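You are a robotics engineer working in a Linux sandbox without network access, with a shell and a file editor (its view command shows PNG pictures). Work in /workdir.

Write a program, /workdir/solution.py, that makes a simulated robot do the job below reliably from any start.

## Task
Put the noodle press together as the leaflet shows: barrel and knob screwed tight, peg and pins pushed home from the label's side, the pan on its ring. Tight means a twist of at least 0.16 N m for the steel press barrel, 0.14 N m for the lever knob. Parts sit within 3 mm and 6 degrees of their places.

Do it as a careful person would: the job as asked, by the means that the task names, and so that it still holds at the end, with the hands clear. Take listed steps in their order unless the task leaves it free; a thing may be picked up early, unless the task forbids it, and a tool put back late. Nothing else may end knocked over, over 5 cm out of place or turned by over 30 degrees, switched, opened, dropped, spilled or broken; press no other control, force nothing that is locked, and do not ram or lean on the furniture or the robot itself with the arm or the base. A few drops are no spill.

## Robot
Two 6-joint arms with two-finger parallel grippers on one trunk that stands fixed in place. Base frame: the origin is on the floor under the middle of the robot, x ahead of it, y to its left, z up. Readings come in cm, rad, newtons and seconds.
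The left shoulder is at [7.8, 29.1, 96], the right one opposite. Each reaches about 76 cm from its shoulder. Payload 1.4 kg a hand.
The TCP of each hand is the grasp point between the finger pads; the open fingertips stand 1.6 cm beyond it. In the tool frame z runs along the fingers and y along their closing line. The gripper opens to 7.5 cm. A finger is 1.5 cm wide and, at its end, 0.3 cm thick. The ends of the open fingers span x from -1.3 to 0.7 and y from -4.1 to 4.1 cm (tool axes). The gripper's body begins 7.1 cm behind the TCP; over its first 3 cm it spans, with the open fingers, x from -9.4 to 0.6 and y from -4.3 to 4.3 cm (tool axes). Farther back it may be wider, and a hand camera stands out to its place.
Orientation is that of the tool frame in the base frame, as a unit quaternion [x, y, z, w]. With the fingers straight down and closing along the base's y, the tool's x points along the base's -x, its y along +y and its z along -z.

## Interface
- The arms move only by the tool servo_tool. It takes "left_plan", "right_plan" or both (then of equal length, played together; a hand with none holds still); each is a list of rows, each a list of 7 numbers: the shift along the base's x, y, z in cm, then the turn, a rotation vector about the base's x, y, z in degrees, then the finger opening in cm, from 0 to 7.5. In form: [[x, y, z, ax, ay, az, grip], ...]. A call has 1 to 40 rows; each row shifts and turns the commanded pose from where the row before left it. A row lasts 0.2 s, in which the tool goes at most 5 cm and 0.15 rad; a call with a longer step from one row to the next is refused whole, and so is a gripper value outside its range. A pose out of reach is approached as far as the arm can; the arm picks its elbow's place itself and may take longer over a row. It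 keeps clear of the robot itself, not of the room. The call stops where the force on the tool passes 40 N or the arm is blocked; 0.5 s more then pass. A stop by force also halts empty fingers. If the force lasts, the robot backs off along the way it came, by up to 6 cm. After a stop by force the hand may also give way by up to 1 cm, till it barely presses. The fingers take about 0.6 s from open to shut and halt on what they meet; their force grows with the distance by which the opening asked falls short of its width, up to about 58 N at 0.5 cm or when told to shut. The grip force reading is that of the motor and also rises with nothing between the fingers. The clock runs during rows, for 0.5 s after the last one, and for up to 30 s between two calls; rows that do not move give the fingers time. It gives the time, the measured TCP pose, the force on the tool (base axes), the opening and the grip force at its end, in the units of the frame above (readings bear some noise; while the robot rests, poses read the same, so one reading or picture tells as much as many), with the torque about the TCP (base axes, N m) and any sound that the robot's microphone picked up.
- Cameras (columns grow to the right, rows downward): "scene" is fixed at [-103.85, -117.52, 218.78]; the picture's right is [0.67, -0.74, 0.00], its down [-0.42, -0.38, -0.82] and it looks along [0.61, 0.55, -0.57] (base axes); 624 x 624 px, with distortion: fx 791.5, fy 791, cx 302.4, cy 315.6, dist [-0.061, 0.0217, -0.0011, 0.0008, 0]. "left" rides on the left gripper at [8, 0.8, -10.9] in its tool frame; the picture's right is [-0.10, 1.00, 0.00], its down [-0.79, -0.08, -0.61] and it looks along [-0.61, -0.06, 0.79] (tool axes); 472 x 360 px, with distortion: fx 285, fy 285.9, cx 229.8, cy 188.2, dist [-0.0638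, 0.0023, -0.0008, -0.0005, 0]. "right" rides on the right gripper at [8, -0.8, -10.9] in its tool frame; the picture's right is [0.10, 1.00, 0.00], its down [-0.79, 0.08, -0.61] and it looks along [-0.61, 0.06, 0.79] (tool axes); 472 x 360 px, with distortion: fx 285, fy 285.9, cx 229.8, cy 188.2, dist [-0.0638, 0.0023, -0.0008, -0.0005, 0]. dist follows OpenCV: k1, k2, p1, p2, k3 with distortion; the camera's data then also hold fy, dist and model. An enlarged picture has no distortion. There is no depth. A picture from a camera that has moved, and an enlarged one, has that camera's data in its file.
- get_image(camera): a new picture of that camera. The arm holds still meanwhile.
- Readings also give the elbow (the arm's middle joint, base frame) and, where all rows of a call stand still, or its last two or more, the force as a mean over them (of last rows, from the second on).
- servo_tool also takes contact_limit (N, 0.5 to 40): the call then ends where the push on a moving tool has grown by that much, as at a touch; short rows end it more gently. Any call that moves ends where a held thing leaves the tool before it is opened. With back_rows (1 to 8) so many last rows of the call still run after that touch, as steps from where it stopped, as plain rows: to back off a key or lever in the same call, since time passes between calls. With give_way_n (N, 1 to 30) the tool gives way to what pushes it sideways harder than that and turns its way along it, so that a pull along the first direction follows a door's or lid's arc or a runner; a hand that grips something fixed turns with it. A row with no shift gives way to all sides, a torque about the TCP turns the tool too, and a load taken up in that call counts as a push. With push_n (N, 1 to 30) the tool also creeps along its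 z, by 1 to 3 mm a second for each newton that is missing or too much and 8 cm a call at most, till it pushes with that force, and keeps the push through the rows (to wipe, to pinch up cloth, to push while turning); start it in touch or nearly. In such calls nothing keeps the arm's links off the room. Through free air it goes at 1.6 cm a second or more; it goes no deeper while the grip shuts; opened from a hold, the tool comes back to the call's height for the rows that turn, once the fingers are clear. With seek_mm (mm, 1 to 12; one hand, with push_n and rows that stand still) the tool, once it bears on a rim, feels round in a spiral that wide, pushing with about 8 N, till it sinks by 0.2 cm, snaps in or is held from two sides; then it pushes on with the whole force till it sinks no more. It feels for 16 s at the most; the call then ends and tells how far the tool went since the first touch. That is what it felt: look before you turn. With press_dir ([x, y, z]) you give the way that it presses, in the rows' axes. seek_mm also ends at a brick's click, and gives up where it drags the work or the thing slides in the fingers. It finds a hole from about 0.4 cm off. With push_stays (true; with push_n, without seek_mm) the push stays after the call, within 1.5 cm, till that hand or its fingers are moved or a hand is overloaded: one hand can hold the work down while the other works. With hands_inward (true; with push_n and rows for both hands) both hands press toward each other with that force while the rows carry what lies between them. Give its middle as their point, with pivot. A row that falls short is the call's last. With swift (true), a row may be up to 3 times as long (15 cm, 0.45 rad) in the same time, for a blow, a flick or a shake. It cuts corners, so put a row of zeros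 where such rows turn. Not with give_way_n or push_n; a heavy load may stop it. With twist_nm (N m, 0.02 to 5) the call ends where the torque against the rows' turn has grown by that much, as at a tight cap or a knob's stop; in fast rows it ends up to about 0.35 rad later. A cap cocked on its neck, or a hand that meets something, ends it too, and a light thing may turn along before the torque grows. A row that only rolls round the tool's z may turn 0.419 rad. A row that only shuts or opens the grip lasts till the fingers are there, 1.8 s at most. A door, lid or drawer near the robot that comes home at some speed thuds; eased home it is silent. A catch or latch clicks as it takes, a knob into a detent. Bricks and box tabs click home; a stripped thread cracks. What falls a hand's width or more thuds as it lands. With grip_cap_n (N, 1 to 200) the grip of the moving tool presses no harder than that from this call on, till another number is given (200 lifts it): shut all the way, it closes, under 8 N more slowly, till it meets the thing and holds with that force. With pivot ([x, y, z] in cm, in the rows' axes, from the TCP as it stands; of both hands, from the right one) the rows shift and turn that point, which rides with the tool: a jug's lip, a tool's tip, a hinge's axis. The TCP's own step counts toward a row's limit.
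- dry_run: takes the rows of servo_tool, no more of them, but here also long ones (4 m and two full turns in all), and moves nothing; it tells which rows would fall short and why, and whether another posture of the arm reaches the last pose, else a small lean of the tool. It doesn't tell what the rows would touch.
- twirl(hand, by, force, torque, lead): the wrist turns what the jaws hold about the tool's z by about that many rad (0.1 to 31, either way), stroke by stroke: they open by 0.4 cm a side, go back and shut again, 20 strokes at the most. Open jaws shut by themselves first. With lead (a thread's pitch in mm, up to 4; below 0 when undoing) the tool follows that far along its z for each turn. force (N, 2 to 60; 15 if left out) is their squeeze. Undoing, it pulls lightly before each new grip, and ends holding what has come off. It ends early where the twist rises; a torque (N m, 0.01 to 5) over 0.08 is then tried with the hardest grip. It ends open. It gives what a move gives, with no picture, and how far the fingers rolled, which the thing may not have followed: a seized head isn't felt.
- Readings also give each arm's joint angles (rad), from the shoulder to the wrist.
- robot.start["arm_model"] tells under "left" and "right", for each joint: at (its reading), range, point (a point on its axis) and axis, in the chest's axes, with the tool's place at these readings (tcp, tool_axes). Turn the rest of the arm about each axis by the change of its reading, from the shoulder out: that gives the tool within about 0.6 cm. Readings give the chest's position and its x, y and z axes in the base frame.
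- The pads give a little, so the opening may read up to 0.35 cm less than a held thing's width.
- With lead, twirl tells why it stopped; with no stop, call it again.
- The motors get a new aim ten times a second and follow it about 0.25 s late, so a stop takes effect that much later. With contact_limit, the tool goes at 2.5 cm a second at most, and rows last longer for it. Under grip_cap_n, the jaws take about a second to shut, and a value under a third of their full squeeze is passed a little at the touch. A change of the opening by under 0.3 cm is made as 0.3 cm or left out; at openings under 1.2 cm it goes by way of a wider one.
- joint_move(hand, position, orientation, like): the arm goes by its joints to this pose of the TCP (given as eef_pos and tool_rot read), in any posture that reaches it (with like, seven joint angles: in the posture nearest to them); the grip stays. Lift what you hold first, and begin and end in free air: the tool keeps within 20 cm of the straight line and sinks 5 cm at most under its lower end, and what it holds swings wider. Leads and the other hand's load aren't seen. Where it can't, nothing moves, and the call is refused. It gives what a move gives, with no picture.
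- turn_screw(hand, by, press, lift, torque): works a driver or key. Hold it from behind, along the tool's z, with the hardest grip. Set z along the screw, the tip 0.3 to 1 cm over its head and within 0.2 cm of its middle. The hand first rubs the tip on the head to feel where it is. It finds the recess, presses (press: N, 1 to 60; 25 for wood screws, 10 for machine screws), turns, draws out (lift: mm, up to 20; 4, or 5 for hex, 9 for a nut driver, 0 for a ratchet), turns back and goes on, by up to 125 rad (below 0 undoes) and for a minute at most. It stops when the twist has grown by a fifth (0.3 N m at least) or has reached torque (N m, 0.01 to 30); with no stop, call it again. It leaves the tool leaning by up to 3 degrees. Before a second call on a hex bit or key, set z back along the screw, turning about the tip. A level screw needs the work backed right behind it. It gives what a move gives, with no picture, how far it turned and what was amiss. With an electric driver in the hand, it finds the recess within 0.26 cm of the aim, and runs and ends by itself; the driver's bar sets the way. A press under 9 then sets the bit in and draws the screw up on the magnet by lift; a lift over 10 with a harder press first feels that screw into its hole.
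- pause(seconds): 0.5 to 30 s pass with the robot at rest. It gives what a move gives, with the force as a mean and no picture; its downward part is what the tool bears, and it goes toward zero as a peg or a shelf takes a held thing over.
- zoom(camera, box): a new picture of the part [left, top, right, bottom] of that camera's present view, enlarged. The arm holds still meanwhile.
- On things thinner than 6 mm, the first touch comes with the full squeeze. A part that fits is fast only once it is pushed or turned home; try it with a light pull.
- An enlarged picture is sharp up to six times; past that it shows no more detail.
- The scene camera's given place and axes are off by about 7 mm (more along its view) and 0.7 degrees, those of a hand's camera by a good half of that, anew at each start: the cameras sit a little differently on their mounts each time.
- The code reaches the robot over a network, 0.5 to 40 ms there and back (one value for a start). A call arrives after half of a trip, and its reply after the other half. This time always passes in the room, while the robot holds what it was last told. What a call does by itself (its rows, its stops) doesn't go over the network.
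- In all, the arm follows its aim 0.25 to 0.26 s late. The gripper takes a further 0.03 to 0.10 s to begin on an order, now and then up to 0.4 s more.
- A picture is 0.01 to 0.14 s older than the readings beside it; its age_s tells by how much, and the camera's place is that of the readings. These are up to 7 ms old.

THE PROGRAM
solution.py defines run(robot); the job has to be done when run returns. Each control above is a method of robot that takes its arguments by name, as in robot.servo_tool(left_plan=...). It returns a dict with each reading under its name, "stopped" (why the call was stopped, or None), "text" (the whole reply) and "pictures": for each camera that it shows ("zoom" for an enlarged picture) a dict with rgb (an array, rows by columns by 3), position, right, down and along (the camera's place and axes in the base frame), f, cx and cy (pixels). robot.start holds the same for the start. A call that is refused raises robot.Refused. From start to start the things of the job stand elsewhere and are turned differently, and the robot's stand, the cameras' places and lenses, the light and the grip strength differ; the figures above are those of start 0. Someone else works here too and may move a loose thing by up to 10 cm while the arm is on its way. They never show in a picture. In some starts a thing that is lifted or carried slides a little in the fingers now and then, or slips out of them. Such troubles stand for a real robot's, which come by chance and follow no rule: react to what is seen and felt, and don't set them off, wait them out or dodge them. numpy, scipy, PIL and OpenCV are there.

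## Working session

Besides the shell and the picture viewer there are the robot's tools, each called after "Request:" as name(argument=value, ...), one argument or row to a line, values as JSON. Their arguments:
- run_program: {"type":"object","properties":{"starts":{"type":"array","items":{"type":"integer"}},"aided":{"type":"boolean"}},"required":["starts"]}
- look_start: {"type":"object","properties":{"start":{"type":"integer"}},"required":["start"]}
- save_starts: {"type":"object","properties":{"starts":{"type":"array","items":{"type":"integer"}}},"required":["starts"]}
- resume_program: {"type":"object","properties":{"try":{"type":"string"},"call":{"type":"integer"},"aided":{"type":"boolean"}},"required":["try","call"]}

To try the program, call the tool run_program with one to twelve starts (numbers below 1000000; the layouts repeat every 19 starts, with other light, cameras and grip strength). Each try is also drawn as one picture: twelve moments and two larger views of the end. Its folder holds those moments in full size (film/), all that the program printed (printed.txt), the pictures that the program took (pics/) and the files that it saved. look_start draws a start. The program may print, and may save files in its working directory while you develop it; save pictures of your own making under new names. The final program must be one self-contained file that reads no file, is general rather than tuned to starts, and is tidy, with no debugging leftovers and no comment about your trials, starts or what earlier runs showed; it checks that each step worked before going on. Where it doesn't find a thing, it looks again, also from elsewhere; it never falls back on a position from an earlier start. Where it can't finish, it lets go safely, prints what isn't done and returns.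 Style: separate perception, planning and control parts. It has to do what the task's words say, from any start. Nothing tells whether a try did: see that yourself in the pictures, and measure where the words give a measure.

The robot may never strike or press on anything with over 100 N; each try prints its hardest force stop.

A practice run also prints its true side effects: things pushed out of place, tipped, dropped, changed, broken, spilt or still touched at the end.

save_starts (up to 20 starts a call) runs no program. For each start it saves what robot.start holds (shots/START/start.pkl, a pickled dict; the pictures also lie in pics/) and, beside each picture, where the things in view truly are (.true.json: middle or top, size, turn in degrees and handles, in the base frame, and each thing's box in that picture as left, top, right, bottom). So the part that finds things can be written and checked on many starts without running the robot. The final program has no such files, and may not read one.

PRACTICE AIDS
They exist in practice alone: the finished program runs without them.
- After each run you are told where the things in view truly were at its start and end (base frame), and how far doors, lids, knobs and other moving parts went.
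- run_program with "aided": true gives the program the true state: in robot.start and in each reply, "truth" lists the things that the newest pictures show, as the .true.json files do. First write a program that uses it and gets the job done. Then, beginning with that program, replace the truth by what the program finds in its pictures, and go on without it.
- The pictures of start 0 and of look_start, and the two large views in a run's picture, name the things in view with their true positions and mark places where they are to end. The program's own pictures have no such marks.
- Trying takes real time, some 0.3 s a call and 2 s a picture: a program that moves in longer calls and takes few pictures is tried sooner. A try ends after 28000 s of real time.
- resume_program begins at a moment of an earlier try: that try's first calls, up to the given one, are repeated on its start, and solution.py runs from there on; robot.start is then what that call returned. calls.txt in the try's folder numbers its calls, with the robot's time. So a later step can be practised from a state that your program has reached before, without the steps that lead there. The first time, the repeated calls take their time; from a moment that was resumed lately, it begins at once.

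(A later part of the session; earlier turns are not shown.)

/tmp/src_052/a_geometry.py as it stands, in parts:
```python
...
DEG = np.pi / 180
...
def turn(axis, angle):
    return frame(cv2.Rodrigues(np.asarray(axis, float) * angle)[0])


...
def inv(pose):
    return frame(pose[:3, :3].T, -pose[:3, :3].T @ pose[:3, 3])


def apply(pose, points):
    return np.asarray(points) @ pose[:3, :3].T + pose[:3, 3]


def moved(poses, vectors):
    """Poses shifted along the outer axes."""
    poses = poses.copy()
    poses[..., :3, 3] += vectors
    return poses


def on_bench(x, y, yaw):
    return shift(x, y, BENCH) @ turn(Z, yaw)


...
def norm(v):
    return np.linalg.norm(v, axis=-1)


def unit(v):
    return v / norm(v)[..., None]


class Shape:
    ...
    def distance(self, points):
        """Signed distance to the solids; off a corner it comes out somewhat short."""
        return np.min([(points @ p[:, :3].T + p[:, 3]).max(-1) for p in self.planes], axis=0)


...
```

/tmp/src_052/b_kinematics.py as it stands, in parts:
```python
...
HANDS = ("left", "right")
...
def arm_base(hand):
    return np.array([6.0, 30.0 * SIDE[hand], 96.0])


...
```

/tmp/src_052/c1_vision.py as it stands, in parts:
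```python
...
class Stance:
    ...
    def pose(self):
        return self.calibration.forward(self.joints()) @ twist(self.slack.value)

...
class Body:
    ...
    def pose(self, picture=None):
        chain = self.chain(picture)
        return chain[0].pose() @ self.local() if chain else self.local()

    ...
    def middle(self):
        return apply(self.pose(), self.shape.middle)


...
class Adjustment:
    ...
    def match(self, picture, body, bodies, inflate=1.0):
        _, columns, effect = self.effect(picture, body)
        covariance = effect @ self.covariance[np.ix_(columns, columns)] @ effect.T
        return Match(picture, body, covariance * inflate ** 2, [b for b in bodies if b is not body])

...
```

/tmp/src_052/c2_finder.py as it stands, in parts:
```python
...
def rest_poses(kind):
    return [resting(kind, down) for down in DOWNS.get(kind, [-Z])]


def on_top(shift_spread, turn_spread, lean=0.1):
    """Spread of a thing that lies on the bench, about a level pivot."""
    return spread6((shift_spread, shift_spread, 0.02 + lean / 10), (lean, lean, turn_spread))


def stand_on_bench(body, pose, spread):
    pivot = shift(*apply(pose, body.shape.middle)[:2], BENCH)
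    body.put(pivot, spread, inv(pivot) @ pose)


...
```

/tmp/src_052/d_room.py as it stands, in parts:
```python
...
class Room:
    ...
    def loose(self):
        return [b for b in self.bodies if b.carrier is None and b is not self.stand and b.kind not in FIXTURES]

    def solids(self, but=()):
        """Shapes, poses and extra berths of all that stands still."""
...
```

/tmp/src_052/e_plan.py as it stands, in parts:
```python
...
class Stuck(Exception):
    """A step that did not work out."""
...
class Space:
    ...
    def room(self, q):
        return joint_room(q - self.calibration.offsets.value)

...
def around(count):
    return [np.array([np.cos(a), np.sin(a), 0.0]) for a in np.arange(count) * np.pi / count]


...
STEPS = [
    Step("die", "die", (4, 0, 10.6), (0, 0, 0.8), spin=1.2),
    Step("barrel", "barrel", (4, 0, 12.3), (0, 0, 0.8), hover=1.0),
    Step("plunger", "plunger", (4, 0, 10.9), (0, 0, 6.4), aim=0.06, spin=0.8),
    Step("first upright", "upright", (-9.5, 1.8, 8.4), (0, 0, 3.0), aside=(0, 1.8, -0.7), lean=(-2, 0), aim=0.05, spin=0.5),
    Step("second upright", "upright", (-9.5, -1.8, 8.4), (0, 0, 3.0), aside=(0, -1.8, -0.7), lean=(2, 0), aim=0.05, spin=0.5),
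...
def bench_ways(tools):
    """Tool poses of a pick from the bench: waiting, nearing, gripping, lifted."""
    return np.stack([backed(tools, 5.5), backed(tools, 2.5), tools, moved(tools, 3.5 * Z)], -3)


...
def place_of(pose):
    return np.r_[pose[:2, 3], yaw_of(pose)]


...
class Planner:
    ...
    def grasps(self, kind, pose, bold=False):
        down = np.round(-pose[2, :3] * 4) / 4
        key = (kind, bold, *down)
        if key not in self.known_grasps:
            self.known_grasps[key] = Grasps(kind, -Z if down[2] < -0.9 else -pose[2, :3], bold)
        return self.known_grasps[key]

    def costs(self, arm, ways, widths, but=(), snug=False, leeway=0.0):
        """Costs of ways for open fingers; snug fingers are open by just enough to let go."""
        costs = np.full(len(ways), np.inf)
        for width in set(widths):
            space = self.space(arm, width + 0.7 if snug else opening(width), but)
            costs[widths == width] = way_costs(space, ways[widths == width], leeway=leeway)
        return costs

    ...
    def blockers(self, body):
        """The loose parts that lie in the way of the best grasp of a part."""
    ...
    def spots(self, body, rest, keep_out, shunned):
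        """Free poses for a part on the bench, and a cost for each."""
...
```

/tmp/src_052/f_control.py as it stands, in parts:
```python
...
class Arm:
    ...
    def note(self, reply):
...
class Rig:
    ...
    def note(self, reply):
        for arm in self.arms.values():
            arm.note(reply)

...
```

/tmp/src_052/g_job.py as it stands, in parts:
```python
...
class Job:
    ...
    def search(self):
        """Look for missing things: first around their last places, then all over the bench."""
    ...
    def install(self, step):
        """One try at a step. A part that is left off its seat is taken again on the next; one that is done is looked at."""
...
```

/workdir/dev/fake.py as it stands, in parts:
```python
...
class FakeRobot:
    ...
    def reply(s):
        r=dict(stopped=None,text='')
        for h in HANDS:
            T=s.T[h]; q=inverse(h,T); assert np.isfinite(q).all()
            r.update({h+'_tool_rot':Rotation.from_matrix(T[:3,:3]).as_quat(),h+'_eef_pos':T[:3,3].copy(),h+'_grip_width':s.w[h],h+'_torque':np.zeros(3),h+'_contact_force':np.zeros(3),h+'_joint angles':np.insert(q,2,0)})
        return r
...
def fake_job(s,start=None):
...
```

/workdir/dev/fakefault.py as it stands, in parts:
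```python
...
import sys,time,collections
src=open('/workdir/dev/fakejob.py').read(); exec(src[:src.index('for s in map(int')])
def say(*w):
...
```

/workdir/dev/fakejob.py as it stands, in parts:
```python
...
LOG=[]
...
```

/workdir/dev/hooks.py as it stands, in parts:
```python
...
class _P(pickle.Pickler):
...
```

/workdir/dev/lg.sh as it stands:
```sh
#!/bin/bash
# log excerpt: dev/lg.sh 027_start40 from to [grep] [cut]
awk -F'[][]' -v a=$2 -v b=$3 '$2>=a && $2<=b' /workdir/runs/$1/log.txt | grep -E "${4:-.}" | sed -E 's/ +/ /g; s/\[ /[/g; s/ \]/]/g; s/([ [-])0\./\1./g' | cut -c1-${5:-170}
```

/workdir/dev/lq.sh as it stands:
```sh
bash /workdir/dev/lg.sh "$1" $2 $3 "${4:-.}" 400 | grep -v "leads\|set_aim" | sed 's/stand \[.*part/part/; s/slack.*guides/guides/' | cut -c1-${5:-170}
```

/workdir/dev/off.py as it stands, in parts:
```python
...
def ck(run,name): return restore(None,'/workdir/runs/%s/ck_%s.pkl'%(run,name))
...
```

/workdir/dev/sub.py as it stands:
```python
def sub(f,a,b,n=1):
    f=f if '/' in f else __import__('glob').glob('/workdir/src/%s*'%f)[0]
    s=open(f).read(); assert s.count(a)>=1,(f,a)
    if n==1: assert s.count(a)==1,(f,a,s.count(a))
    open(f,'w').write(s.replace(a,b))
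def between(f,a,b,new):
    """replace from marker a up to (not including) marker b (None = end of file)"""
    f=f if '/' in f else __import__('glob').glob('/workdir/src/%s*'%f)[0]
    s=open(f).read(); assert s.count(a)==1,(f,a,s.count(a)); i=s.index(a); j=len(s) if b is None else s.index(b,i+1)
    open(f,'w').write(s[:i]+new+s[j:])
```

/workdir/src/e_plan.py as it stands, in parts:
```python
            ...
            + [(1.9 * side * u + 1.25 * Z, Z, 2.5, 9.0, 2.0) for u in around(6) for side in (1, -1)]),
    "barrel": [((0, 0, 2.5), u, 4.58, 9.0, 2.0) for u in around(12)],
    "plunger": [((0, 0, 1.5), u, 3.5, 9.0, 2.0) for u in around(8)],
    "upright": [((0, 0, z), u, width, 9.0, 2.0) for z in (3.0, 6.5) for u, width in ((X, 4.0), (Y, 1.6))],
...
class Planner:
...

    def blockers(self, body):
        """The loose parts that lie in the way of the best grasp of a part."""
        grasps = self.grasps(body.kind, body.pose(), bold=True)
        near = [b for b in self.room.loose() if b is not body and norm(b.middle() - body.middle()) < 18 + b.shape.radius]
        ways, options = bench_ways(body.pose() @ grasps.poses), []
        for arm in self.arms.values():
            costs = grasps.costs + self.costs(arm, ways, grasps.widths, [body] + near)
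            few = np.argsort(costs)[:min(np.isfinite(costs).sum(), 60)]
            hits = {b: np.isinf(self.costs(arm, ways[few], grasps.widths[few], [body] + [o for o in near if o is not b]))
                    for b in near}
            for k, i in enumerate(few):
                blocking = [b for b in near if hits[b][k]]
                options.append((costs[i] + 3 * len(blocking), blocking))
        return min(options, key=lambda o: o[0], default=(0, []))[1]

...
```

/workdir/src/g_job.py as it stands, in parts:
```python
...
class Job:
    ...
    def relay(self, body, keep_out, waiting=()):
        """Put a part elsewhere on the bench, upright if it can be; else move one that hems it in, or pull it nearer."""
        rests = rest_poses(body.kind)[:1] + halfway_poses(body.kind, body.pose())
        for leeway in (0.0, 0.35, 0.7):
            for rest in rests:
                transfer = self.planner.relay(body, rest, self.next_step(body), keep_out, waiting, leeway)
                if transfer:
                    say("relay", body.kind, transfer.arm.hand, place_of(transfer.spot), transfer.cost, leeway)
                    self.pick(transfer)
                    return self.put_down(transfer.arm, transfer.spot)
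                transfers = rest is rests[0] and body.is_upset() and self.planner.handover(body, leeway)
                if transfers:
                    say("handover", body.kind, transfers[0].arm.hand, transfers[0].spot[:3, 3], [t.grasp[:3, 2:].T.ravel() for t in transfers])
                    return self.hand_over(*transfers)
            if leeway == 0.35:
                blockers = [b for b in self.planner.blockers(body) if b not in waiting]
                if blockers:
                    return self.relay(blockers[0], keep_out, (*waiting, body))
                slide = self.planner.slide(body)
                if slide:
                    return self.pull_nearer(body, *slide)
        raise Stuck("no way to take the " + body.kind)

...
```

```bash
cd /workdir && cat dev/off.py | head -60; cat dev/fakejob.py; sed -n 20,80p src/e_plan.py; grep -n "def bench_ways" -A8 src/e_plan.py; grep -n '"barrel"' -A3 src/a_geometry.py; sed -n '/def blockers/,/def spots/p' src/e_plan.py | tail -12
```

```text
"""offline: exec the sources + hooks; ck(path) restores a checkpoint"""
import glob as _g
for _f in sorted(_g.glob('/workdir/src/*.py')): exec(compile(open(_f).read(),_f,'exec'))
exec(open('/workdir/dev/hooks.py').read()); DEV['log']='/dev/stdout'; Rig.play=_play; fit=_fit
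def ck(run,name): return restore(None,'/workdir/runs/%s/ck_%s.pkl'%(run,name))
def plan_map(job,extra=(),k=7):
    """top view: x up, y left"""
    im=np.full((90*k,150*k,3),255,np.uint8); P=lambda p:np.round(np.c_[(90-p[:,1])*k,(100-p[:,0])*k]).astype(np.int32)
    for p in P(job.room.off_bench): cv2.circle(im,tuple(p),1,(150,150,150),-1)
    for b in job.room.bodies:
        for h in b.shape.hulls: cv2.polylines(im,[cv2.convexHull(P(apply(b.pose(),h)))],True,(0,0,200) if b.kind in FIXTURES else (0,0,0))
    for pl in extra: cv2.polylines(im,[P(apply(on_bench(*pl),at_height(oblong(-15,15,-7.5,7.5),0)))],True,(0,160,0))
    return im
def moves(run):
    out=[]
    with open('/workdir/runs/%s/moves.pkl'%run,'rb') as f:
        while True:
            try: out.append(pickle.load(f))
            except EOFError: return out
def pictures_of(run,job,first,last):
    """Pictures of a run rebuilt with a checkpoint's calibration: {call: Picture}"""
    d='/workdir/runs/'+run
    calls=[int(l.split()[0]) for l in open(d+'/calls.txt') if l.split()[-1] in('get_image','zoom')]
    fs=sorted((f for f in _g.glob(d+'/pics/*.png') if int(os.path.basename(f).split('_')[0])>0),key=lambda f:int(os.path.basename(f).split('_')[0]))
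    ms=moves(run); out={}
    for c,f in zip(calls,fs):
        if not first<=c<=last: continue
        data=json.load(open(f[:-4]+'.json')); data['rgb']=cv2.imread(f)[...,::-1]; st={}; reads={}
        for h,a in job.arms.items():
            m=[m for m in ms if m['hand']==h and m['call']<c]
            m=m[-1] if m else dict([m for m in ms if m['hand']==h][0],width=7.5); 
            read=m['read'] if m['call']<c else m['read0']; reads[h]=read
            st[h]=Stance(a.calibration,read,np.clip(2*(m['aims'][-1]-read-m['bias'])/m['friction'],-1,1),m['width'])
        h=min(HANDS,key=lambda h:norm((forward(h,reads[h])@job.arms[h].camera)[:3,3]-data['position']))
        out[c]=Picture(data,h,st,job.arms[h].calibration.mount,forward(h,reads[h]))
    return out
def at_call(run,job,call):
    """set the arms as they stood after a call"""
    ms=moves(run)
    for h,a in job.arms.items():
        m=[m for m in ms if m['hand']==h and m['call']<=call][-1]
        a.read,a.aim,a.width,a.bias,a.friction=m['read'],m['aims'][-1],m['width'],m['bias'],m['friction']; a.grip=a.width
        a.stance=Stance(a.calibration,a.read,a.strain(),a.width)
import sys,time
exec(open('/workdir/dev/off.py').read()); exec(open('/workdir/dev/fake.py').read())
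LOG=[]
def say(*w):
    if w[0] in('relay','handover','pull','fetch','TROUBLE','line up'): LOG.append(w)
def fit_held(p,b,bs): return .9
Room.check=lambda s,p:None
def checkpoint(*a): pass
Job.screw=lambda s,arm,step:s.rig.glide(arm,s.way(arm,step)[0][-1]) or True
def _in(s,arm,step,firm=0):
    if step.kind in DRIVEN: s.back_up(arm,step)
    s.rig.glide(arm,s.way(arm,step)[0][-1])
    if step.kind in DRIVEN: o=s.rig.other(arm); s.rig.glide(o,moved(o.tool(),4*s.room.stand.pose()[:3,:3]@step.inward))
    return True
Job.push_in=Job.drive=_in
class Pic:
    def __init__(s): pass
for s in map(int,sys.argv[1:]):
    robot,job=fake_job(s%19); LOG.clear(); t0=time.time(); rng=np.random.default_rng(s)
    for a in job.arms.values(): a.calibration.offsets.value=rng.normal(size=6).clip(-2,2)*np.array([.6,.6,.7,2.1,1.5,1.8])*DEG
    job.rig.note(robot.reply())
    try:
        for step in SEQUENCE:
            again=step.name in job.done
            job.persist(job.install,step,tries=3)
            if os.environ.get('MEND') or again: job.done.discard(step.name); job.persist(job.install,step,tries=3)
        job.stand_back()
        res='OK'
    except Exception as e: res='FAIL %s %r'%(step.name,e)+('' if isinstance(e,Stuck) else traceback.format_exc())
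    if res!='OK':
        job.rig.robot=None; del job.rig.picture,job.close_on,job.let_go; job.planner.known_grasps={}; _P(open('/tmp/fail_%d.pkl'%s,'wb')).dump((0,job))
    print(s,res,'%.0fs'%(time.time()-t0),'calls',robot.calls,'sim %.0f'%robot.time,' '.join('%s%s%s'%(w[1][:4],'!' if w[-1] else '','?' if w[-2]>25 else '') if w[0]=='relay' else 'PULL-'+w[1] if w[0]=='pull' else '[%s]'%w[1] if w[0]=='TROUBLE' else ('|' if w[1][-3:] not in('pin','peg') else '|%.1f/%d'%(w[4][1],w[-1])) if w[0]=='fetch' else '' for w in LOG).replace('  ',' '),flush=True)


class Space:
    """The clearance of one arm, and of what it carries, from everything else."""

    def __init__(self, arm, solids, other, width, load=None):
        self.hand, self.calibration, self.other, self.width = arm.hand, arm.calibration, other, width
        self.solids = [(shape, inv(pose), apply(pose, shape.middle), pad) for shape, pose, pad in solids]
        self.riding = hand_balls(width)
        self.riding[-len(HAND_BALLS):, 3] += 0.4
        self.outer = len(self.riding) - 2
        if load is not None:
            self.riding = np.vstack([self.riding, np.c_[load, np.zeros(len(load))]])

    def joints(self, tools):
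        return self.calibration.inverse(tools)

    def room(self, q):
        return joint_room(q - self.calibration.offsets.value)

    def gaps(self, q, bench=True):
        """The least gap for each set of joint angles; gaps over 4 cm count as 4."""
        flat = np.reshape(q, (-1, 6))
        gaps = [self._gaps(flat[i:i + 400], bench) for i in range(0, len(flat), 400)]
        return np.concatenate(gaps + [np.zeros(0)]).reshape(np.shape(q)[:-1])

    def _gaps(self, q, bench):
        centres, radii = self.calibration.balls(q, self.riding)
        riders = len(self.riding)
        own = norm(centres[:, self.outer:riders, None] - centres[:, None, riders + 3:]) - radii[riders + 3:]
        least = np.minimum((own - radii[self.outer:riders, None]).min((1, 2)) + 1.0, 4.0)
        centres, radii = centres[:, :-3], radii[:-3] + 0.8 * (np.arange(len(radii) - 3) >= riders)
        gaps = centres[..., 2] - radii - BENCH if bench else np.full(centres.shape[:2], 4.0)
        squares = (centres ** 2).sum(-1)
        for shape, back, middle, pad in self.solids:
            near = squares - 2 * centres @ middle + middle @ middle < (shape.radius + radii + pad + 4) ** 2
            if near.any():
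                found = shape.distance(apply(back, centres[near])) - radii[np.nonzero(near)[1]] - pad
                gaps[near] = np.minimum(gaps[near], found)
        if self.other is not None:
            balls, sizes = self.other
            apart = np.sqrt(np.maximum(squares[..., None] - 2 * centres @ balls.T + (balls ** 2).sum(1), 0))
            gaps = np.minimum(gaps, (apart - sizes).min(-1) - radii - 0.6)
        return np.minimum(gaps.min(1), least)


def straight(a, b, step=0.035):
    return np.linspace(a, b, 2 + int(np.abs(b - a).max() / step))


def find_path(space, start, goal, margin=FREE, trail=(), tries=500):
    """Corner points of a free path in joint space: two trees grow till they meet.

    Their first branches lead up, back, and along the trail by which the arm came."""
    ends = np.array([start, goal])
    end_gaps, end_room = space.gaps(ends) - 0.15, np.minimum(space.room(ends), 0.03) - 1e-6

    def free_part(a, b):
        q = straight(a, b)
        away = np.abs(q[:, None] - ends).max(-1)
        need = np.minimum((end_gaps + 7 * np.maximum(away - 0.04, 0)).min(1), margin)
319:def bench_ways(tools):
320-    """Tool poses of a pick from the bench: waiting, nearing, gripping, lifted."""
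321-    return np.stack([backed(tools, 5.5), backed(tools, 2.5), tools, moved(tools, 3.5 * Z)], -3)
322-
323-
324-def basis(first, hint):
325-    first = first / norm(first)[:, None]
326-    second = np.cross(first, hint)
327-    second /= norm(second)[:, None]
291:    "barrel": (Shape().lathe([(2.52, 0), (2.52, 0.8)], [0, 1]).lathe([(2.29, 0.9), (2.29, 5)], [1])
292-               .ring((0, 0, 5), 1.77)),
293-    "plunger": plunger_shape(),
294-    "upright": upright_shape(),
        ways, options = bench_ways(body.pose() @ grasps.poses), []
        for arm in self.arms.values():
            costs = grasps.costs + self.costs(arm, ways, grasps.widths, [body] + near)
            few = np.argsort(costs)[:min(np.isfinite(costs).sum(), 60)]
            hits = {b: np.isinf(self.costs(arm, ways[few], grasps.widths[few], [body] + [o for o in near if o is not b]))
                    for b in near}
            for k, i in enumerate(few):
                blocking = [b for b in near if hits[b][k]]
                options.append((costs[i] + 3 * len(blocking), blocking))
        return min(options, key=lambda o: o[0], default=(0, []))[1]

    def spots(self, body, rest, keep_out, shunned):
```

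View /workdir/runs/052_start161/film.png

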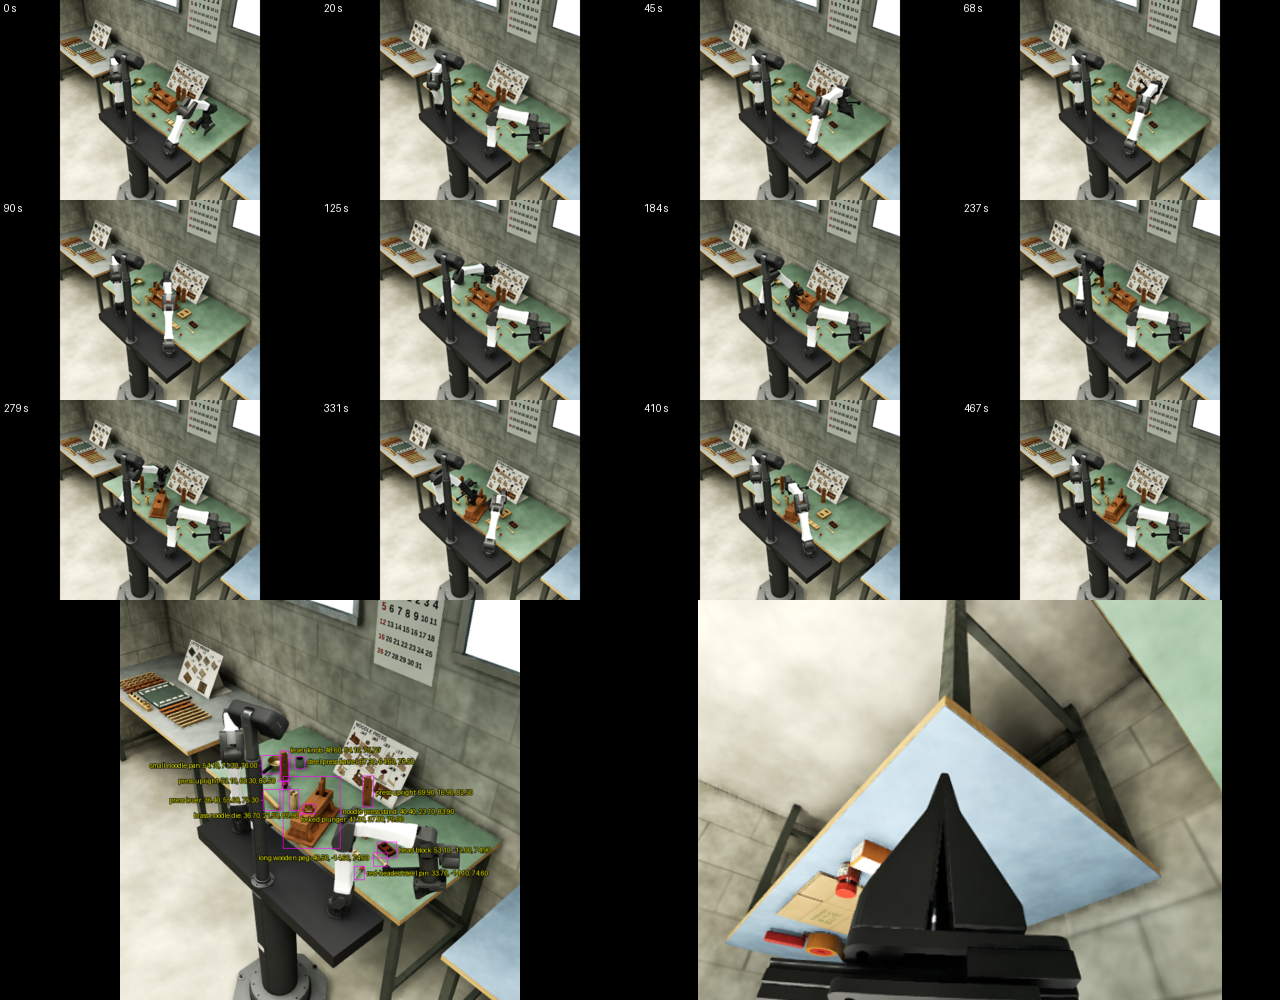

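```bash
cd /workdir && cat > /tmp/t14.py <<'E'
exec(open('/workdir/dev/off.py').read())
job=ck('052_start161','die'); P=job.planner; arm=job.arms['left']
b=[b for b in job.room.bodies if b.kind=='barrel'][0]
print(arm.calibration.offsets.value/DEG, arm.calibration.footing.value, arm_base('left'))
stand_on_bench(b,on_bench(67.67,64.9,-.05),on_top(.3,2))
for bold in (False,True):
  g=P.grasps('barrel',b.pose(),bold)
  for lee in (0,.35,.7):
    print(bold,lee,np.isfinite(P.costs(arm,bench_ways(b.pose()@g.poses),g.widths,job.room.bodies,leeway=lee)).sum(),np.isfinite(P.costs(arm,bench_ways(b.pose()@g.poses),g.widths,[b],leeway=lee)).sum())
print([x.kind for x in P.blockers(b)])
# reach per kind, empty bench
u=unit(np.array([60.,36,0]))
for kind in ('die','barrel','plunger','upright','head','knob','pin','lever','pan'):
    out=[]
    for lee in (0,.35,.7):
      rs=[]
      for yaw in np.arange(0,360,15)*DEG+.03:
        g=P.grasps(kind,on_bench(0,0,0)@rest_poses(kind)[0],True)
        for r in np.arange(76,40,-1.):
            p=on_bench(*(arm_base('left')+r*u)[:2],yaw)@rest_poses(kind)[0]
            if np.isfinite(P.costs(arm,bench_ways(p@g.poses),g.widths,job.room.bodies,leeway=lee)).any(): break
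        rs.append(r)
      out.append((min(rs),max(rs)))
    print(kind,np.array(out).tolist())
print(norm(np.array([67.67,64.9])-arm_base('left')[:2]))
E
timeout 550 python3 /tmp/t14.py; cat src/b_kinematics.py | sed -n '1,40p;/def joint_room/,/^$/p'; cat dev/fake.py
```

```text
[-0.44  0.05 -0.75 -2.16 -0.15 -0.69] [-0.28 -0.11 -0.11 -0.   -0.01  0.  ] [ 6. 30. 96.]
False 0 0 0
False 0.35 3 0
False 0.7 3 0
True 0 0 0
True 0.35 3 0
True 0.7 3 0
[]
die [[68.0, 69.0], [68.0, 70.0], [70.0, 71.0]]
barrel [[70.0, 70.0], [71.0, 71.0], [71.0, 71.0]]
plunger [[71.0, 75.0], [71.0, 75.0], [71.0, 76.0]]
upright [[71.0, 76.0], [71.0, 76.0], [71.0, 76.0]]
head [[67.0, 70.0], [67.0, 70.0], [67.0, 71.0]]
knob [[69.0, 69.0], [69.0, 69.0], [70.0, 70.0]]
pin [[56.0, 70.0], [61.0, 73.0], [61.0, 73.0]]
lever [[56.0, 73.0], [56.0, 73.0], [56.0, 74.0]]
pan [[71.0, 76.0], [71.0, 76.0], [72.0, 76.0]]
70.86041842947303


# ======================================================================================
# Kinematics
# ======================================================================================

HANDS = ("left", "right")
SIDE = {"left": 1.0, "right": -1.0}
JOINT_LOW = np.array([-2.583, -1.536, 0.035, -1.536, 0.035, -2.059])
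JOINT_HIGH = np.array([3.019, 2.059, 3.054, 1.536, 3.107, 2.059])
SHOULDER, UPPER_ARM, FOREARM, ELBOW_OFFSET, WRIST_LINK = 2.0, 26.4, 24.5, 6.0, 7.4
TOOL_AHEAD, TOOL_ASIDE = 16.63, 4.4


def arm_base(hand):
    return np.array([6.0, 30.0 * SIDE[hand], 96.0])


def linkage(hand, q):
    """Tool poses and the points of the arm (shoulder, elbow, wrist hinge, wrist) for joint angles."""
    q, side = np.asarray(q, float), SIDE[hand]
    swing = -side * q[..., 0]
    out = np.stack([np.cos(swing), np.sin(swing), 0 * swing], -1)
    across = np.stack([-np.sin(swing), np.cos(swing), 0 * swing], -1)
    pitch = np.cumsum(q[..., 1:4], -1)[..., None]
    ahead = out[..., None, :] * np.sin(pitch) + Z * np.cos(pitch)
    below = out[..., None, :] * np.cos(pitch) - Z * np.sin(pitch)
    shoulder = arm_base(hand) + SHOULDER * out
    elbow = shoulder + UPPER_ARM * ahead[..., 0, :]
    hinge = elbow + FOREARM * ahead[..., 1, :] - ELBOW_OFFSET * below[..., 1, :]
    wrist = hinge + WRIST_LINK * ahead[..., 2, :]
    sway, roll = q[..., 4:5], -side * q[..., 5:6]
    z = ahead[..., 2, :] * np.sin(sway) - side * across * np.cos(sway)
    x0 = below[..., 2, :]
    y0 = across * np.sin(sway) + side * ahead[..., 2, :] * np.cos(sway)
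    x, y = x0 * np.cos(roll) + y0 * np.sin(roll), y0 * np.cos(roll) - x0 * np.sin(roll)
    tool = np.zeros(q.shape[:-1] + (4, 4))
    tool[..., :3, :] = np.stack([x, y, z, wrist + TOOL_AHEAD * z + TOOL_ASIDE * x], -1)
    tool[..., 3, 3] = 1
    return tool, dict(shoulder=shoulder, elbow=elbow, hinge=hinge, wrist=wrist,
def joint_room(q):
    """How far joint angles are from their ends, a stretched elbow, a folded wrist and a wrist over the shoulder."""
    low, high = np.maximum(JOINT_LOW, [-9, -9, 0.5, -9, 0.3, -9]), np.minimum(JOINT_HIGH, [9, 9, 9, 9, 2.84, 9])
    pitch = np.cumsum(q[..., 1:4], -1)
    out = SHOULDER + np.sin(pitch) @ (UPPER_ARM, FOREARM, WRIST_LINK) - ELBOW_OFFSET * np.cos(pitch[..., 1])
    return np.nan_to_num(np.minimum(np.minimum(q - low, high - q).min(-1), (out - 7.0) / 40), nan=-1.0)

"""offline stand-in for the robot: ideal motion, no pictures; perception is patched out"""
class FakeRobot:
    Refused=RuntimeError
    def __init__(s,start):
        s.start=start; s.T={h:frame(Rotation.from_quat(start[h+'_tool_rot']).as_matrix(),start[h+'_eef_pos']) for h in HANDS}; s.w={h:7.5 for h in HANDS}; s.time=0; s.hold={}; s.calls=0; s.pics=0
    def reply(s):
        r=dict(stopped=None,text='')
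        for h in HANDS:
            T=s.T[h]; q=inverse(h,T); assert np.isfinite(q).all()
            r.update({h+'_tool_rot':Rotation.from_matrix(T[:3,:3]).as_quat(),h+'_eef_pos':T[:3,3].copy(),h+'_grip_width':s.w[h],h+'_torque':np.zeros(3),h+'_contact_force':np.zeros(3),h+'_joint angles':np.insert(q,2,0)})
        return r
    def servo_tool(s,**k):
        s.calls+=1
        for h in HANDS:
            rows=k.get(h+'_plan',[]); assert len(rows)<=40
            for r in rows:
                assert norm(np.array(r[:3]))<=5 and norm(np.array(r[3:6]))*DEG<=.15 and 0<=r[6]<=7.5,r
                T=s.T[h]; s.T[h]=frame(cv2.Rodrigues(np.array(r[3:6])*DEG)[0]@T[:3,:3],T[:3,3]+r[:3]); s.w[h]=max(r[6],s.hold.get(h,0))
        s.time+=.5+.2*max(len(k.get(h+'_plan',[])) for h in HANDS)
        return s.reply()
    def joint_move(s,hand,position,orientation,like):
        s.calls+=1; s.T[hand]=frame(Rotation.from_quat(orientation).as_matrix(),position); return s.reply()
Job.look=lambda s,*a:None
Job.measure=lambda s,*a:(0.9,100)
Job.feel_in=lambda s,*a:True
def fake_job(s,start=None):
    global DEAD_BAND,WEIGHTS
    DEAD_BAND=np.full(6,1e-6); WEIGHTS={}
    robot=FakeRobot(pickle.load(open(f'/workdir/shots/{s}/start.pkl','rb'))); job=Job(robot); truth_room(job,true_things(s),0)
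    def pic(*a,**k): robot.pics+=1
    job.rig.picture=pic; grip=job.close_on; let=job.let_go
    def g(t): robot.hold[t.arm.hand]=t.width; grip(t)
    def l(arm,*a,**k): let(arm,*a,**k); robot.hold[arm.hand]=0
    job.close_on=g; job.let_go=l
    return robot,job
def fit(pictures,targets,bodies,*a,**k): return {b:(.9,100) for b in targets}
Arm.learn=lambda s,b:None
Arm.yield_to=lambda s,*a,**k:np.zeros(6)
def colour_agreement(p,b,o): return 1.0,0.0,[200]
```

```bash
cd /workdir && cat > /tmp/t15.py <<'E'
import re,glob,numpy as np
for f in sorted(glob.glob('runs/0[345]*_*/log.txt')):
    t=open(f).read()
    m=re.search(r"\] (\[\('stand'.*)",t)
    if not m: continue
    ini=[(k,np.array([float(x) for x in v.split(',')])) for k,v in re.findall(r"\('(\w+)', array\(\[(.*?)\]\)",m[1])]
    gripped=set()
    for l in t.split('\n'):
        g=re.match(r'\[\d+\] grip (\w+)',l)
        if g: gripped.add(g[1])
        if '] found' in l:
            k,v=re.findall(r"\('(\w+)', array\(\[(.*?)\]\)",l)[-1]; v=np.array([float(x) for x in v.split(',')])
            if k in gripped and k not in('pin','upright'): continue
            d=min((v[:2]-p[:2] for kk,p in ini if kk==k),key=np.linalg.norm,default=None)
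            if d is not None and 1.5<np.linalg.norm(d)<12:
                r=lambda p:min(np.hypot(p[0]-6,p[1]-30),np.hypot(p[0]-6,p[1]+30))
                print(f[5:-8],k,(v[:2]-d).round(0),d.round(1),'|d| %.1f'%np.linalg.norm(d),'reach %.0f -> %.0f'%(r(v[:2]-d),r(v))); gripped.add(k); 
                if k in('pin','upright'): break
E
python3 /tmp/t15.py | head -70
```

```text
035_start59 pin [ 51. -26.] [-4.8  3.6] |d| 6.0 reach 45 -> 41
039_start71 upright [43. 15.] [-1.3  1.8] |d| 2.2 reach 40 -> 39
039_start77 knob [ 40. -18.] [5.2 4.6] |d| 7.0 reach 37 -> 43
041_start81 barrel [32. 56.] [1.  8.4] |d| 8.5 reach 37 -> 44
041_start82 leaflet [73. 28.] [ 1.4 -8.3] |d| 8.4 reach 67 -> 69
041_start82 lever [36. 44.] [5.6 7.4] |d| 9.2 reach 33 -> 42
041_start84 pan [63. 74.] [0.3 1.5] |d| 1.5 reach 72 -> 73
041_start85 barrel [68. 55.] [ 2. -8.] |d| 8.3 reach 67 -> 66
041_start86 pin [ 39. -19.] [-8.4 -3.9] |d| 9.3 reach 35 -> 26
041_start90 pan [47. 73.] [0.8 6.9] |d| 6.9 reach 60 -> 65
046_start101 rest [34. -5.] [3.2 1.4] |d| 3.5 reach 37 -> 41
046_start101 knob [ 36. -29.] [8.3 1.2] |d| 8.4 reach 30 -> 38
046_start102 lever [35. 23.] [1.5 8. ] |d| 8.2 reach 29 -> 30
046_start95 knob [62. -8.] [ 1.7 11.8] |d| 11.9 reach 61 -> 64
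047_start112 die [29. 29.] [ 2.1 -6.9] |d| 7.2 reach 23 -> 26
049_start118 pin [ 44. -14.] [-1.9 -1.6] |d| 2.4 reach 41 -> 39
049_start123 lever [37. 56.] [-1.   9.6] |d| 9.6 reach 40 -> 46
049_start125 pin [ 60. -29.] [-8.7 -0.8] |d| 8.7 reach 54 -> 46
050_start136 barrel [38. 51.] [-5.9  0. ] |d| 5.9 reach 38 -> 33
050_start138 upright [45. 11.] [ 3.8 -8. ] |d| 8.8 reach 43 -> 50
051_start140 upright [ 29. -11.] [9.8 2. ] |d| 10.0 reach 30 -> 39
051_start142 barrel [67. 55.] [-2.4 -5.3] |d| 5.8 reach 66 -> 62
051_start143 barrel [38. 33.] [-5.6  1.6] |d| 5.8 reach 32 -> 27
051_start143 leaflet [73. 18.] [6.7 1.5] |d| 6.8 reach 69 -> 75
051_start149 pan [61. 63.] [-2.5 -7.6] |d| 8.0 reach 64 -> 58
051_start150 pan [59. 47.] [5.6 5.4] |d| 7.8 reach 56 -> 63
052_start155 pan [45. 64.] [1.1 7.2] |d| 7.3 reach 52 -> 57
052_start161 barrel [67. 56.] [0.2 9.4] |d| 9.4 reach 67 -> 71
052_start162 leaflet [74. 26.] [-0.5 -8. ] |d| 8.0 reach 68 -> 68
052_start162 barrel [38. 33.] [ 2.1 -6.2] |d| 6.6 reach 33 -> 35
```

```bash
cd /workdir && python3 - <<'E'
exec(open('/workdir/dev/sub.py').read())
between('e_','    def blockers(self','    def spots(self','''    def blockers(self, body, leeway):
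        """The loose parts that lie in the way of the best grasp of a part."""
        grasps = self.grasps(body.kind, body.pose(), bold=True)
        near = [b for b in self.room.loose() if b is not body and norm(b.middle() - body.middle()) < 25 + b.shape.radius]
        ways, options = bench_ways(body.pose() @ grasps.poses), []
        for arm in self.arms.values():
            costs = grasps.costs + self.costs(arm, ways, grasps.widths, [body] + near, leeway=leeway)
            few = np.argsort(costs)[:min(np.isfinite(costs).sum(), 60)]
            hits = {b: np.isinf(self.costs(arm, ways[few], grasps.widths[few], {body, *near} - {b}, leeway=leeway)) for b in near}
            for k, i in enumerate(few):
                blocking = [b for b in near if hits[b][k]]
                options.append((costs[i] + 3 * len(blocking), blocking))
        return min(options, key=lambda o: o[0], default=(0, []))[1]

''')
sub('g_','''            if leeway == 0.35:
                blockers = [b for b in self.planner.blockers(body) if b not in waiting]
''','''            if leeway:
                blockers = [b for give in (leeway - 0.35, leeway) for b in self.planner.blockers(body, give) if b not in waiting]
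''')
E
grep -n "blockers(" src/*.py dev/*.py; cat > dev/fakemove.py <<'E'
"""python3 dev/fakemove.py seeds... : every part is moved by 5..10 cm when the arm first comes for it"""
import sys,time,collections
src=open('/workdir/dev/fakejob.py').read(); exec(src[:src.index('for s in map(int')])
W={}
reach=lambda p:min(norm((p-arm_base(h))[:2]) for h in HANDS)
_refind=Job.refind
def refind(s,body,*a,**k):
    if body not in W['moved'] and body.kind!='stand':
        W['moved'][body]=body.pose(); rng=W['rng']; opts=[]
        for i in range(200):
            p=moved(body.pose(),turn(Z,rng.uniform(0,6.3))[:3,0]*rng.uniform(5,10)); skin=apply(p,body.shape.skin)
            if (skin[:,:2]>(22,-42)).all() and (skin[:,:2]<(80,82)).all() and reach(apply(p,body.shape.middle))<float(os.environ.get('R',73)) and min(sh.distance(apply(inv(po),skin)).min() for sh,po,_ in s.room.solids([body]))>1: opts.append(p)
            if len(opts)==2: break
        if opts:
            stand_on_bench(body,max(opts,key=lambda p:abs(reach(p[:3,3])-40)),on_top(.3,2)); raise Stuck('moved')
    return _refind(s,body,*a,**k)
Job.refind=refind
for s in map(int,sys.argv[1:]):
    robot,job=fake_job(s%19); LOG.clear(); t0=time.time(); rng=np.random.default_rng(s); W.update(rng=rng,moved={}); res=[]
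    for a in job.arms.values(): a.calibration.offsets.value=rng.normal(size=6).clip(-2,2)*np.array([.6,.6,.7,2.1,1.5,1.8])*DEG
    job.rig.note(robot.reply())
    for step in STEPS:
        fails=0
        while step.name not in job.done and fails<6:
            try: job.planner.unrest=.5*fails; job.install(step)
            except Stuck as e:
                if str(e)=='moved': continue
                fails+=1
                if fails==3:
                    bs=[b for b in job.room.loose() if b.kind in str(e).split()]
                    res.append('%s: %s %s'%(step.name,e,[(place_of(b.pose()).round(1).tolist(),round(float(reach(b.middle())))) for b in bs]))
                    r,p,c,l=job.rig.robot,job.rig.picture,job.close_on,job.let_go
                    job.rig.robot=None; del job.rig.picture,job.close_on,job.let_go; job.planner.known_grasps={}; _P(open('/tmp/fail_%d.pkl'%s,'wb')).dump((0,job))
                    job.rig.robot,job.rig.picture,job.close_on,job.let_go=r,p,c,l
                    for b in bs: stand_on_bench(b,W['moved'].get(b,b.pose()),on_top(.3,2))
        if fails==6: res.append('ABORT'); break
    print(s,s%19,res or 'OK','%.0fs'%(time.time()-t0),'calls',robot.calls,[w[1] for w in LOG if w[0]=='pull'][::2],flush=True)
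E
(timeout 560 python3 -u dev/fakemove.py $(seq 0 2 36) > /tmp/m0.txt 2>&1 &  timeout 560 python3 -u dev/fakemove.py $(seq 1 2 37) > /tmp/m1.txt 2>&1; wait); sort -n /tmp/m0.txt /tmp/m1.txt | cut -c1-250 | head -45
```

```text
src/e_plan.py:544:    def blockers(self, body, leeway):
src/g_job.py:339:                blockers = [b for give in (leeway - 0.35, leeway) for b in self.planner.blockers(body, give) if b not in waiting]
0 0 ['knob: no way to take the knob [([72.9, -6.7, -1.5], 71)]'] 33s calls 395 []
1 1 OK 29s calls 388 []
2 2 OK 32s calls 405 []
3 3 OK 29s calls 411 []
4 4 ['knob: no way to take the knob [([76.5, -27.6, 2.6], 71)]'] 26s calls 389 []
5 5 OK 24s calls 355 []
6 6 OK 28s calls 382 []
7 7 OK 27s calls 346 ['head']
8 8 OK 27s calls 385 []
9 9 ['second upright: no way to take the upright [([76.8, 23.9, 2.1], 71)]'] 28s calls 381 []
10 10 OK 26s calls 381 []
11 11 OK 26s calls 380 []
12 12 OK 27s calls 378 []
13 13 OK 31s calls 352 ['lever']
14 14 ['knob: no way to take the knob [([73.5, -10.8, 0.7], 70)]'] 25s calls 385 []
15 15 OK 23s calls 362 []
16 16 OK 21s calls 367 []
17 17 OK 28s calls 400 []
18 18 OK 23s calls 357 []
19 0 ['knob: no way to take the knob [([73.5, -8.7, -1.5], 71)]'] 26s calls 388 []
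20 1 OK 25s calls 390 ['head']
21 2 OK 29s calls 403 []
22 3 OK 28s calls 414 []
23 4 ['knob: no way to take the knob [([76.5, -36.7, 2.6], 71)]'] 27s calls 389 []
24 5 OK 21s calls 343 []
25 6 OK 29s calls 357 []
26 7 OK 25s calls 369 ['head']
27 8 OK 29s calls 410 ['head']
28 9 ['barrel: no way to take the barrel [([72.6, 58.6, 0.3], 73)]'] 25s calls 401 []
29 10 OK 25s calls 378 []
30 11 OK 26s calls 386 []
31 12 OK 27s calls 400 []
32 13 OK 29s calls 350 ['lever']
33 14 OK 26s calls 383 []
34 15 OK 21s calls 352 []
35 16 ['knob: no way to take the knob [([70.3, -0.8, 3.1], 71)]'] 25s calls 360 []
36 17 OK 28s calls 386 []
37 18 OK 24s calls 350 ['head']
```

```bash
cd /workdir && python3 - <<'E'
exec(open('/workdir/dev/sub.py').read())
sub('e_','''    "barrel": [((0, 0, 2.5), u, 4.58, 9.0, 2.0) for u in around(12)],
''','''    "barrel": [((0, 0, z), u, 4.58, dip, cost) for u in around(12) for z, dip, cost in ((2.5, 9.0, 2.0), (4.3, 0.5, 4.0))],
    "knob": [((0, 0, 2.3), u, 3.2, 0.5, 4.0) for u in around(12)],
''')
E
sed -i "s/^for kind in .*/for kind in ('barrel','knob'):/; s/P.blockers(b)/P.blockers(b,.35)/" /tmp/t14.py; python3 /tmp/t14.py; grep -n '"knob"' -A2 src/a_geometry.py;  timeout 560 python3 -u dev/fakemove.py 0 4 14 & timeout 560 python3 -u dev/fakemove.py 19 28 35; wait
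```

```text
[-0.44  0.05 -0.75 -2.16 -0.15 -0.69] [-0.28 -0.11 -0.11 -0.   -0.01  0.  ] [ 6. 30. 96.]
False 0 3 0
False 0.35 6 0
False 0.7 6 0
True 0 7 0
True 0.35 11 1
True 0.7 15 2
['upright']
barrel [[72.0, 72.0], [73.0, 73.0], [73.0, 73.0]]
knob [[70.0, 70.0], [71.0, 71.0], [71.0, 71.0]]
70.86041842947303
299:    "knob": knob_shape(),
300-    "pan": (Shape().lathe([(4.05, 0), (4.88, 1.08), (5.2, 3.95)], [2], bends=[0, 1])
301-            .box(-0.78, 0.78, -12.38, -5.22, 2.5, 3.65)),
19 0 OK 29s calls 386 []
0 0 ['knob: no way to take the knob [([70.1, -1.9, -1.5], 70)]'] 31s calls 389 []
28 9 OK 26s calls 401 []
4 4 OK 25s calls 374 []
35 16 OK 23s calls 382 []
14 14 OK 25s calls 396 []
```

```bash
cd /workdir && for r in 152:1240:1320 155:1170:1280 160:1020:1090; do IFS=: read s a b <<< $r; echo == $s; bash dev/lq.sh 052_start$s $a $b . 150 | grep -E "set on|inspect pan|TROUBLE|grip pan|hold pan|SLID|fetch"; done; bash dev/lq.sh 052_start152 165 182 . 150 | head -20; bash dev/lq.sh 052_start162 305 340 . 170 | grep -v measure | head -30
```

```text
== 152
[1241] fetch pan left 1.21 [. .64 -.77] eye 65
[1247] grip pan left 1.54 [.01 .11 -.04 .01 -. -.]
[1254] hold pan .72 .17 [.02 .03 .13 . . -.01] down [-.66 -.02 .76]
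[1256] set on .7 [-.02 -.11 .54]
[1267] set on .2 [. .05 .33]
[1277] set on .0 [.02 .07 -.05]
[1285] inspect pan .73 [.22 .09 -.01] [-.07 .09 -.45]
[1289] inspect pan .72 [.23 .09 -.01] [-.11 .01 -.48]
[1289] TROUBLE the pan is off its seat
[1297] inspect pan .73 [.21 .09 -.01] [-.13 .15 -.4]
[1300] inspect pan .64 [.23 .07 .09] [.18 .02 -.46]
[1305] grip pan left 1.54 [.03 .03 .08 . .01 -.]
[1306] set on .0 [-.05 -. .07]
[1314] inspect pan .7 [-.02 .04 .1] [.1 -.02 .58]
== 155
[1174] grip pan left 1.56 [.06 .25 .29 . -. .]
[1181] hold pan .55 .62 [.12 .03 .49 -.02 -.01 -.01] down [-.51 -.01 .86]
[1185] set on .7 [.11 .08 .66]
[1196] set on .2 [.05 .04 .21]
[1203] set on .0 [.05 . .13]
[1211] inspect pan .67 [.18 -.01 .1] [.14 -.03 -.19]
[1215] inspect pan .63 [.16 -.01 .1] [.19 -.11 -.17]
[1215] TROUBLE the pan is off its seat
[1223] inspect pan .65 [.19 -.02 .09] [.21 -.12 -.23]
[1226] inspect pan .63 [.17 -.02 .09] [.28 -.17 -.2]
[1230] grip pan left 1.56 [.09 .01 -. -. -. -.01]
[1239] set on .0 [-.06 .2 .14]
[1247] inspect pan .66 [-.07 .24 .09] [.12 -.11 -.66]
[1250] inspect pan .65 [-.03 .24 .09] [.18 -.14 -.67]
[1250] TROUBLE the pan is off its seat
[1259] inspect pan .68 [-.01 .22 .09] [.22 -.14 -.62]
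[1263] inspect pan .65 [-. .22 .08] [.27 -.16 -.64]
[1267] grip pan left 1.53 [-.09 .03 . -.01 -.01 .]
[1269] set on .0 [-. .05 .09]
[1277] inspect pan .73 [.03 .12 -.01] [-.15 .12 .03]
== 160
[1028] grip pan left 1.55 [.11 .03 .04 -.01 -.01 .01]
[1035] hold pan .6 .31 [.18 .03 -.17 -. -.01 -.01] down [.64 .02 .77]
[1037] set on .7 [.06 -.05 .66]
[1042] set on .2 [-.01 -.01 .07]
[1047] set on .0 [-. -.03 .02]
[1056] inspect pan .6 [-.02 -.31 .05] [.23 -.04 -.69]
[1059] inspect pan .58 [. -.3 .05] [.26 -.01 -.74]
[1059] TROUBLE the pan is off its seat
[1069] inspect pan .66 [.01 -.16 .08] [.29 .01 -.32]
[1073] grip pan left 1.55 [.01 .09 .03 . -.01 -.]
[1077] set on .0 [-.01 .05 .07]
[1085] inspect pan .67 [.06 .06 .09] [.09 -.08 .3]
[166] refind die .71 201 [.96 .76 .13 .01]
[166] paint die .76 3966 .71
[172] closing True [-.12 .04 -.37]
[177] closing False [.01 .11 .34]
[178] grip die left 4.78 [-.05 .13 .31 .01 -. -.]
[178] TROUBLE out of the left arm's reach
[179] line up die .93
[305] stroke at [.14 .01 .22] roll 1.221 F [-4.7 1.6 1.7] T [-.06 -.07 .07] w 4.54
[306] stroke at [.02 -.13 .27] roll 2.555 F [5.4 -1.2 3.7] T [.11 .1 .1] w 4.54
[307] stroke at [-.09 . .23] roll 3.891 F [3.3 -3.3 2.] T [.04 .12 .08] w 4.54
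[313] stroke at [.04 .12 .32] roll -.173 F [-4.4 3.3 2.4] T [-.07 -.14 .1] w 4.5
[314] stroke at [.06 .17 .31] roll -.130 F [-5.2 -.3 1.5] T [.01 -.15 .07] w 4.5
[315] stroke at [.09 .16 .32] roll -.092 F [-5.6 .9 1.4] T [. -.15 .11] w 4.5
[316] stroke at [.13 .03 .27] roll 1.223 F [-4. 1.7 .7] T [-.08 . .1] w 4.5
[318] stroke at [.08 -.14 .25] roll 2.462 F [-4.5 3.1 .] T [-.22 .02 .21] w 4.46
[319] stroke at [.05 -.11 .29] roll 2.483 F [6.2 -2.5 3.1] T [-.07 .23 .37] w 4.46
[320] stroke at [.13 -.21 .27] roll 2.529 F [5.1 -2. 3.5] T [-.06 .11 .2] w 4.43
[322] stroke at [-.83 -1.89 -.09] roll 3.543 F [1.3 -8.2 3.1] T [.05 .06 .07] w .0
[326] TROUBLE the fingers walk off
[338] inspect barrel .74 [.01 .02 .09] [.04 -.09 .]
```

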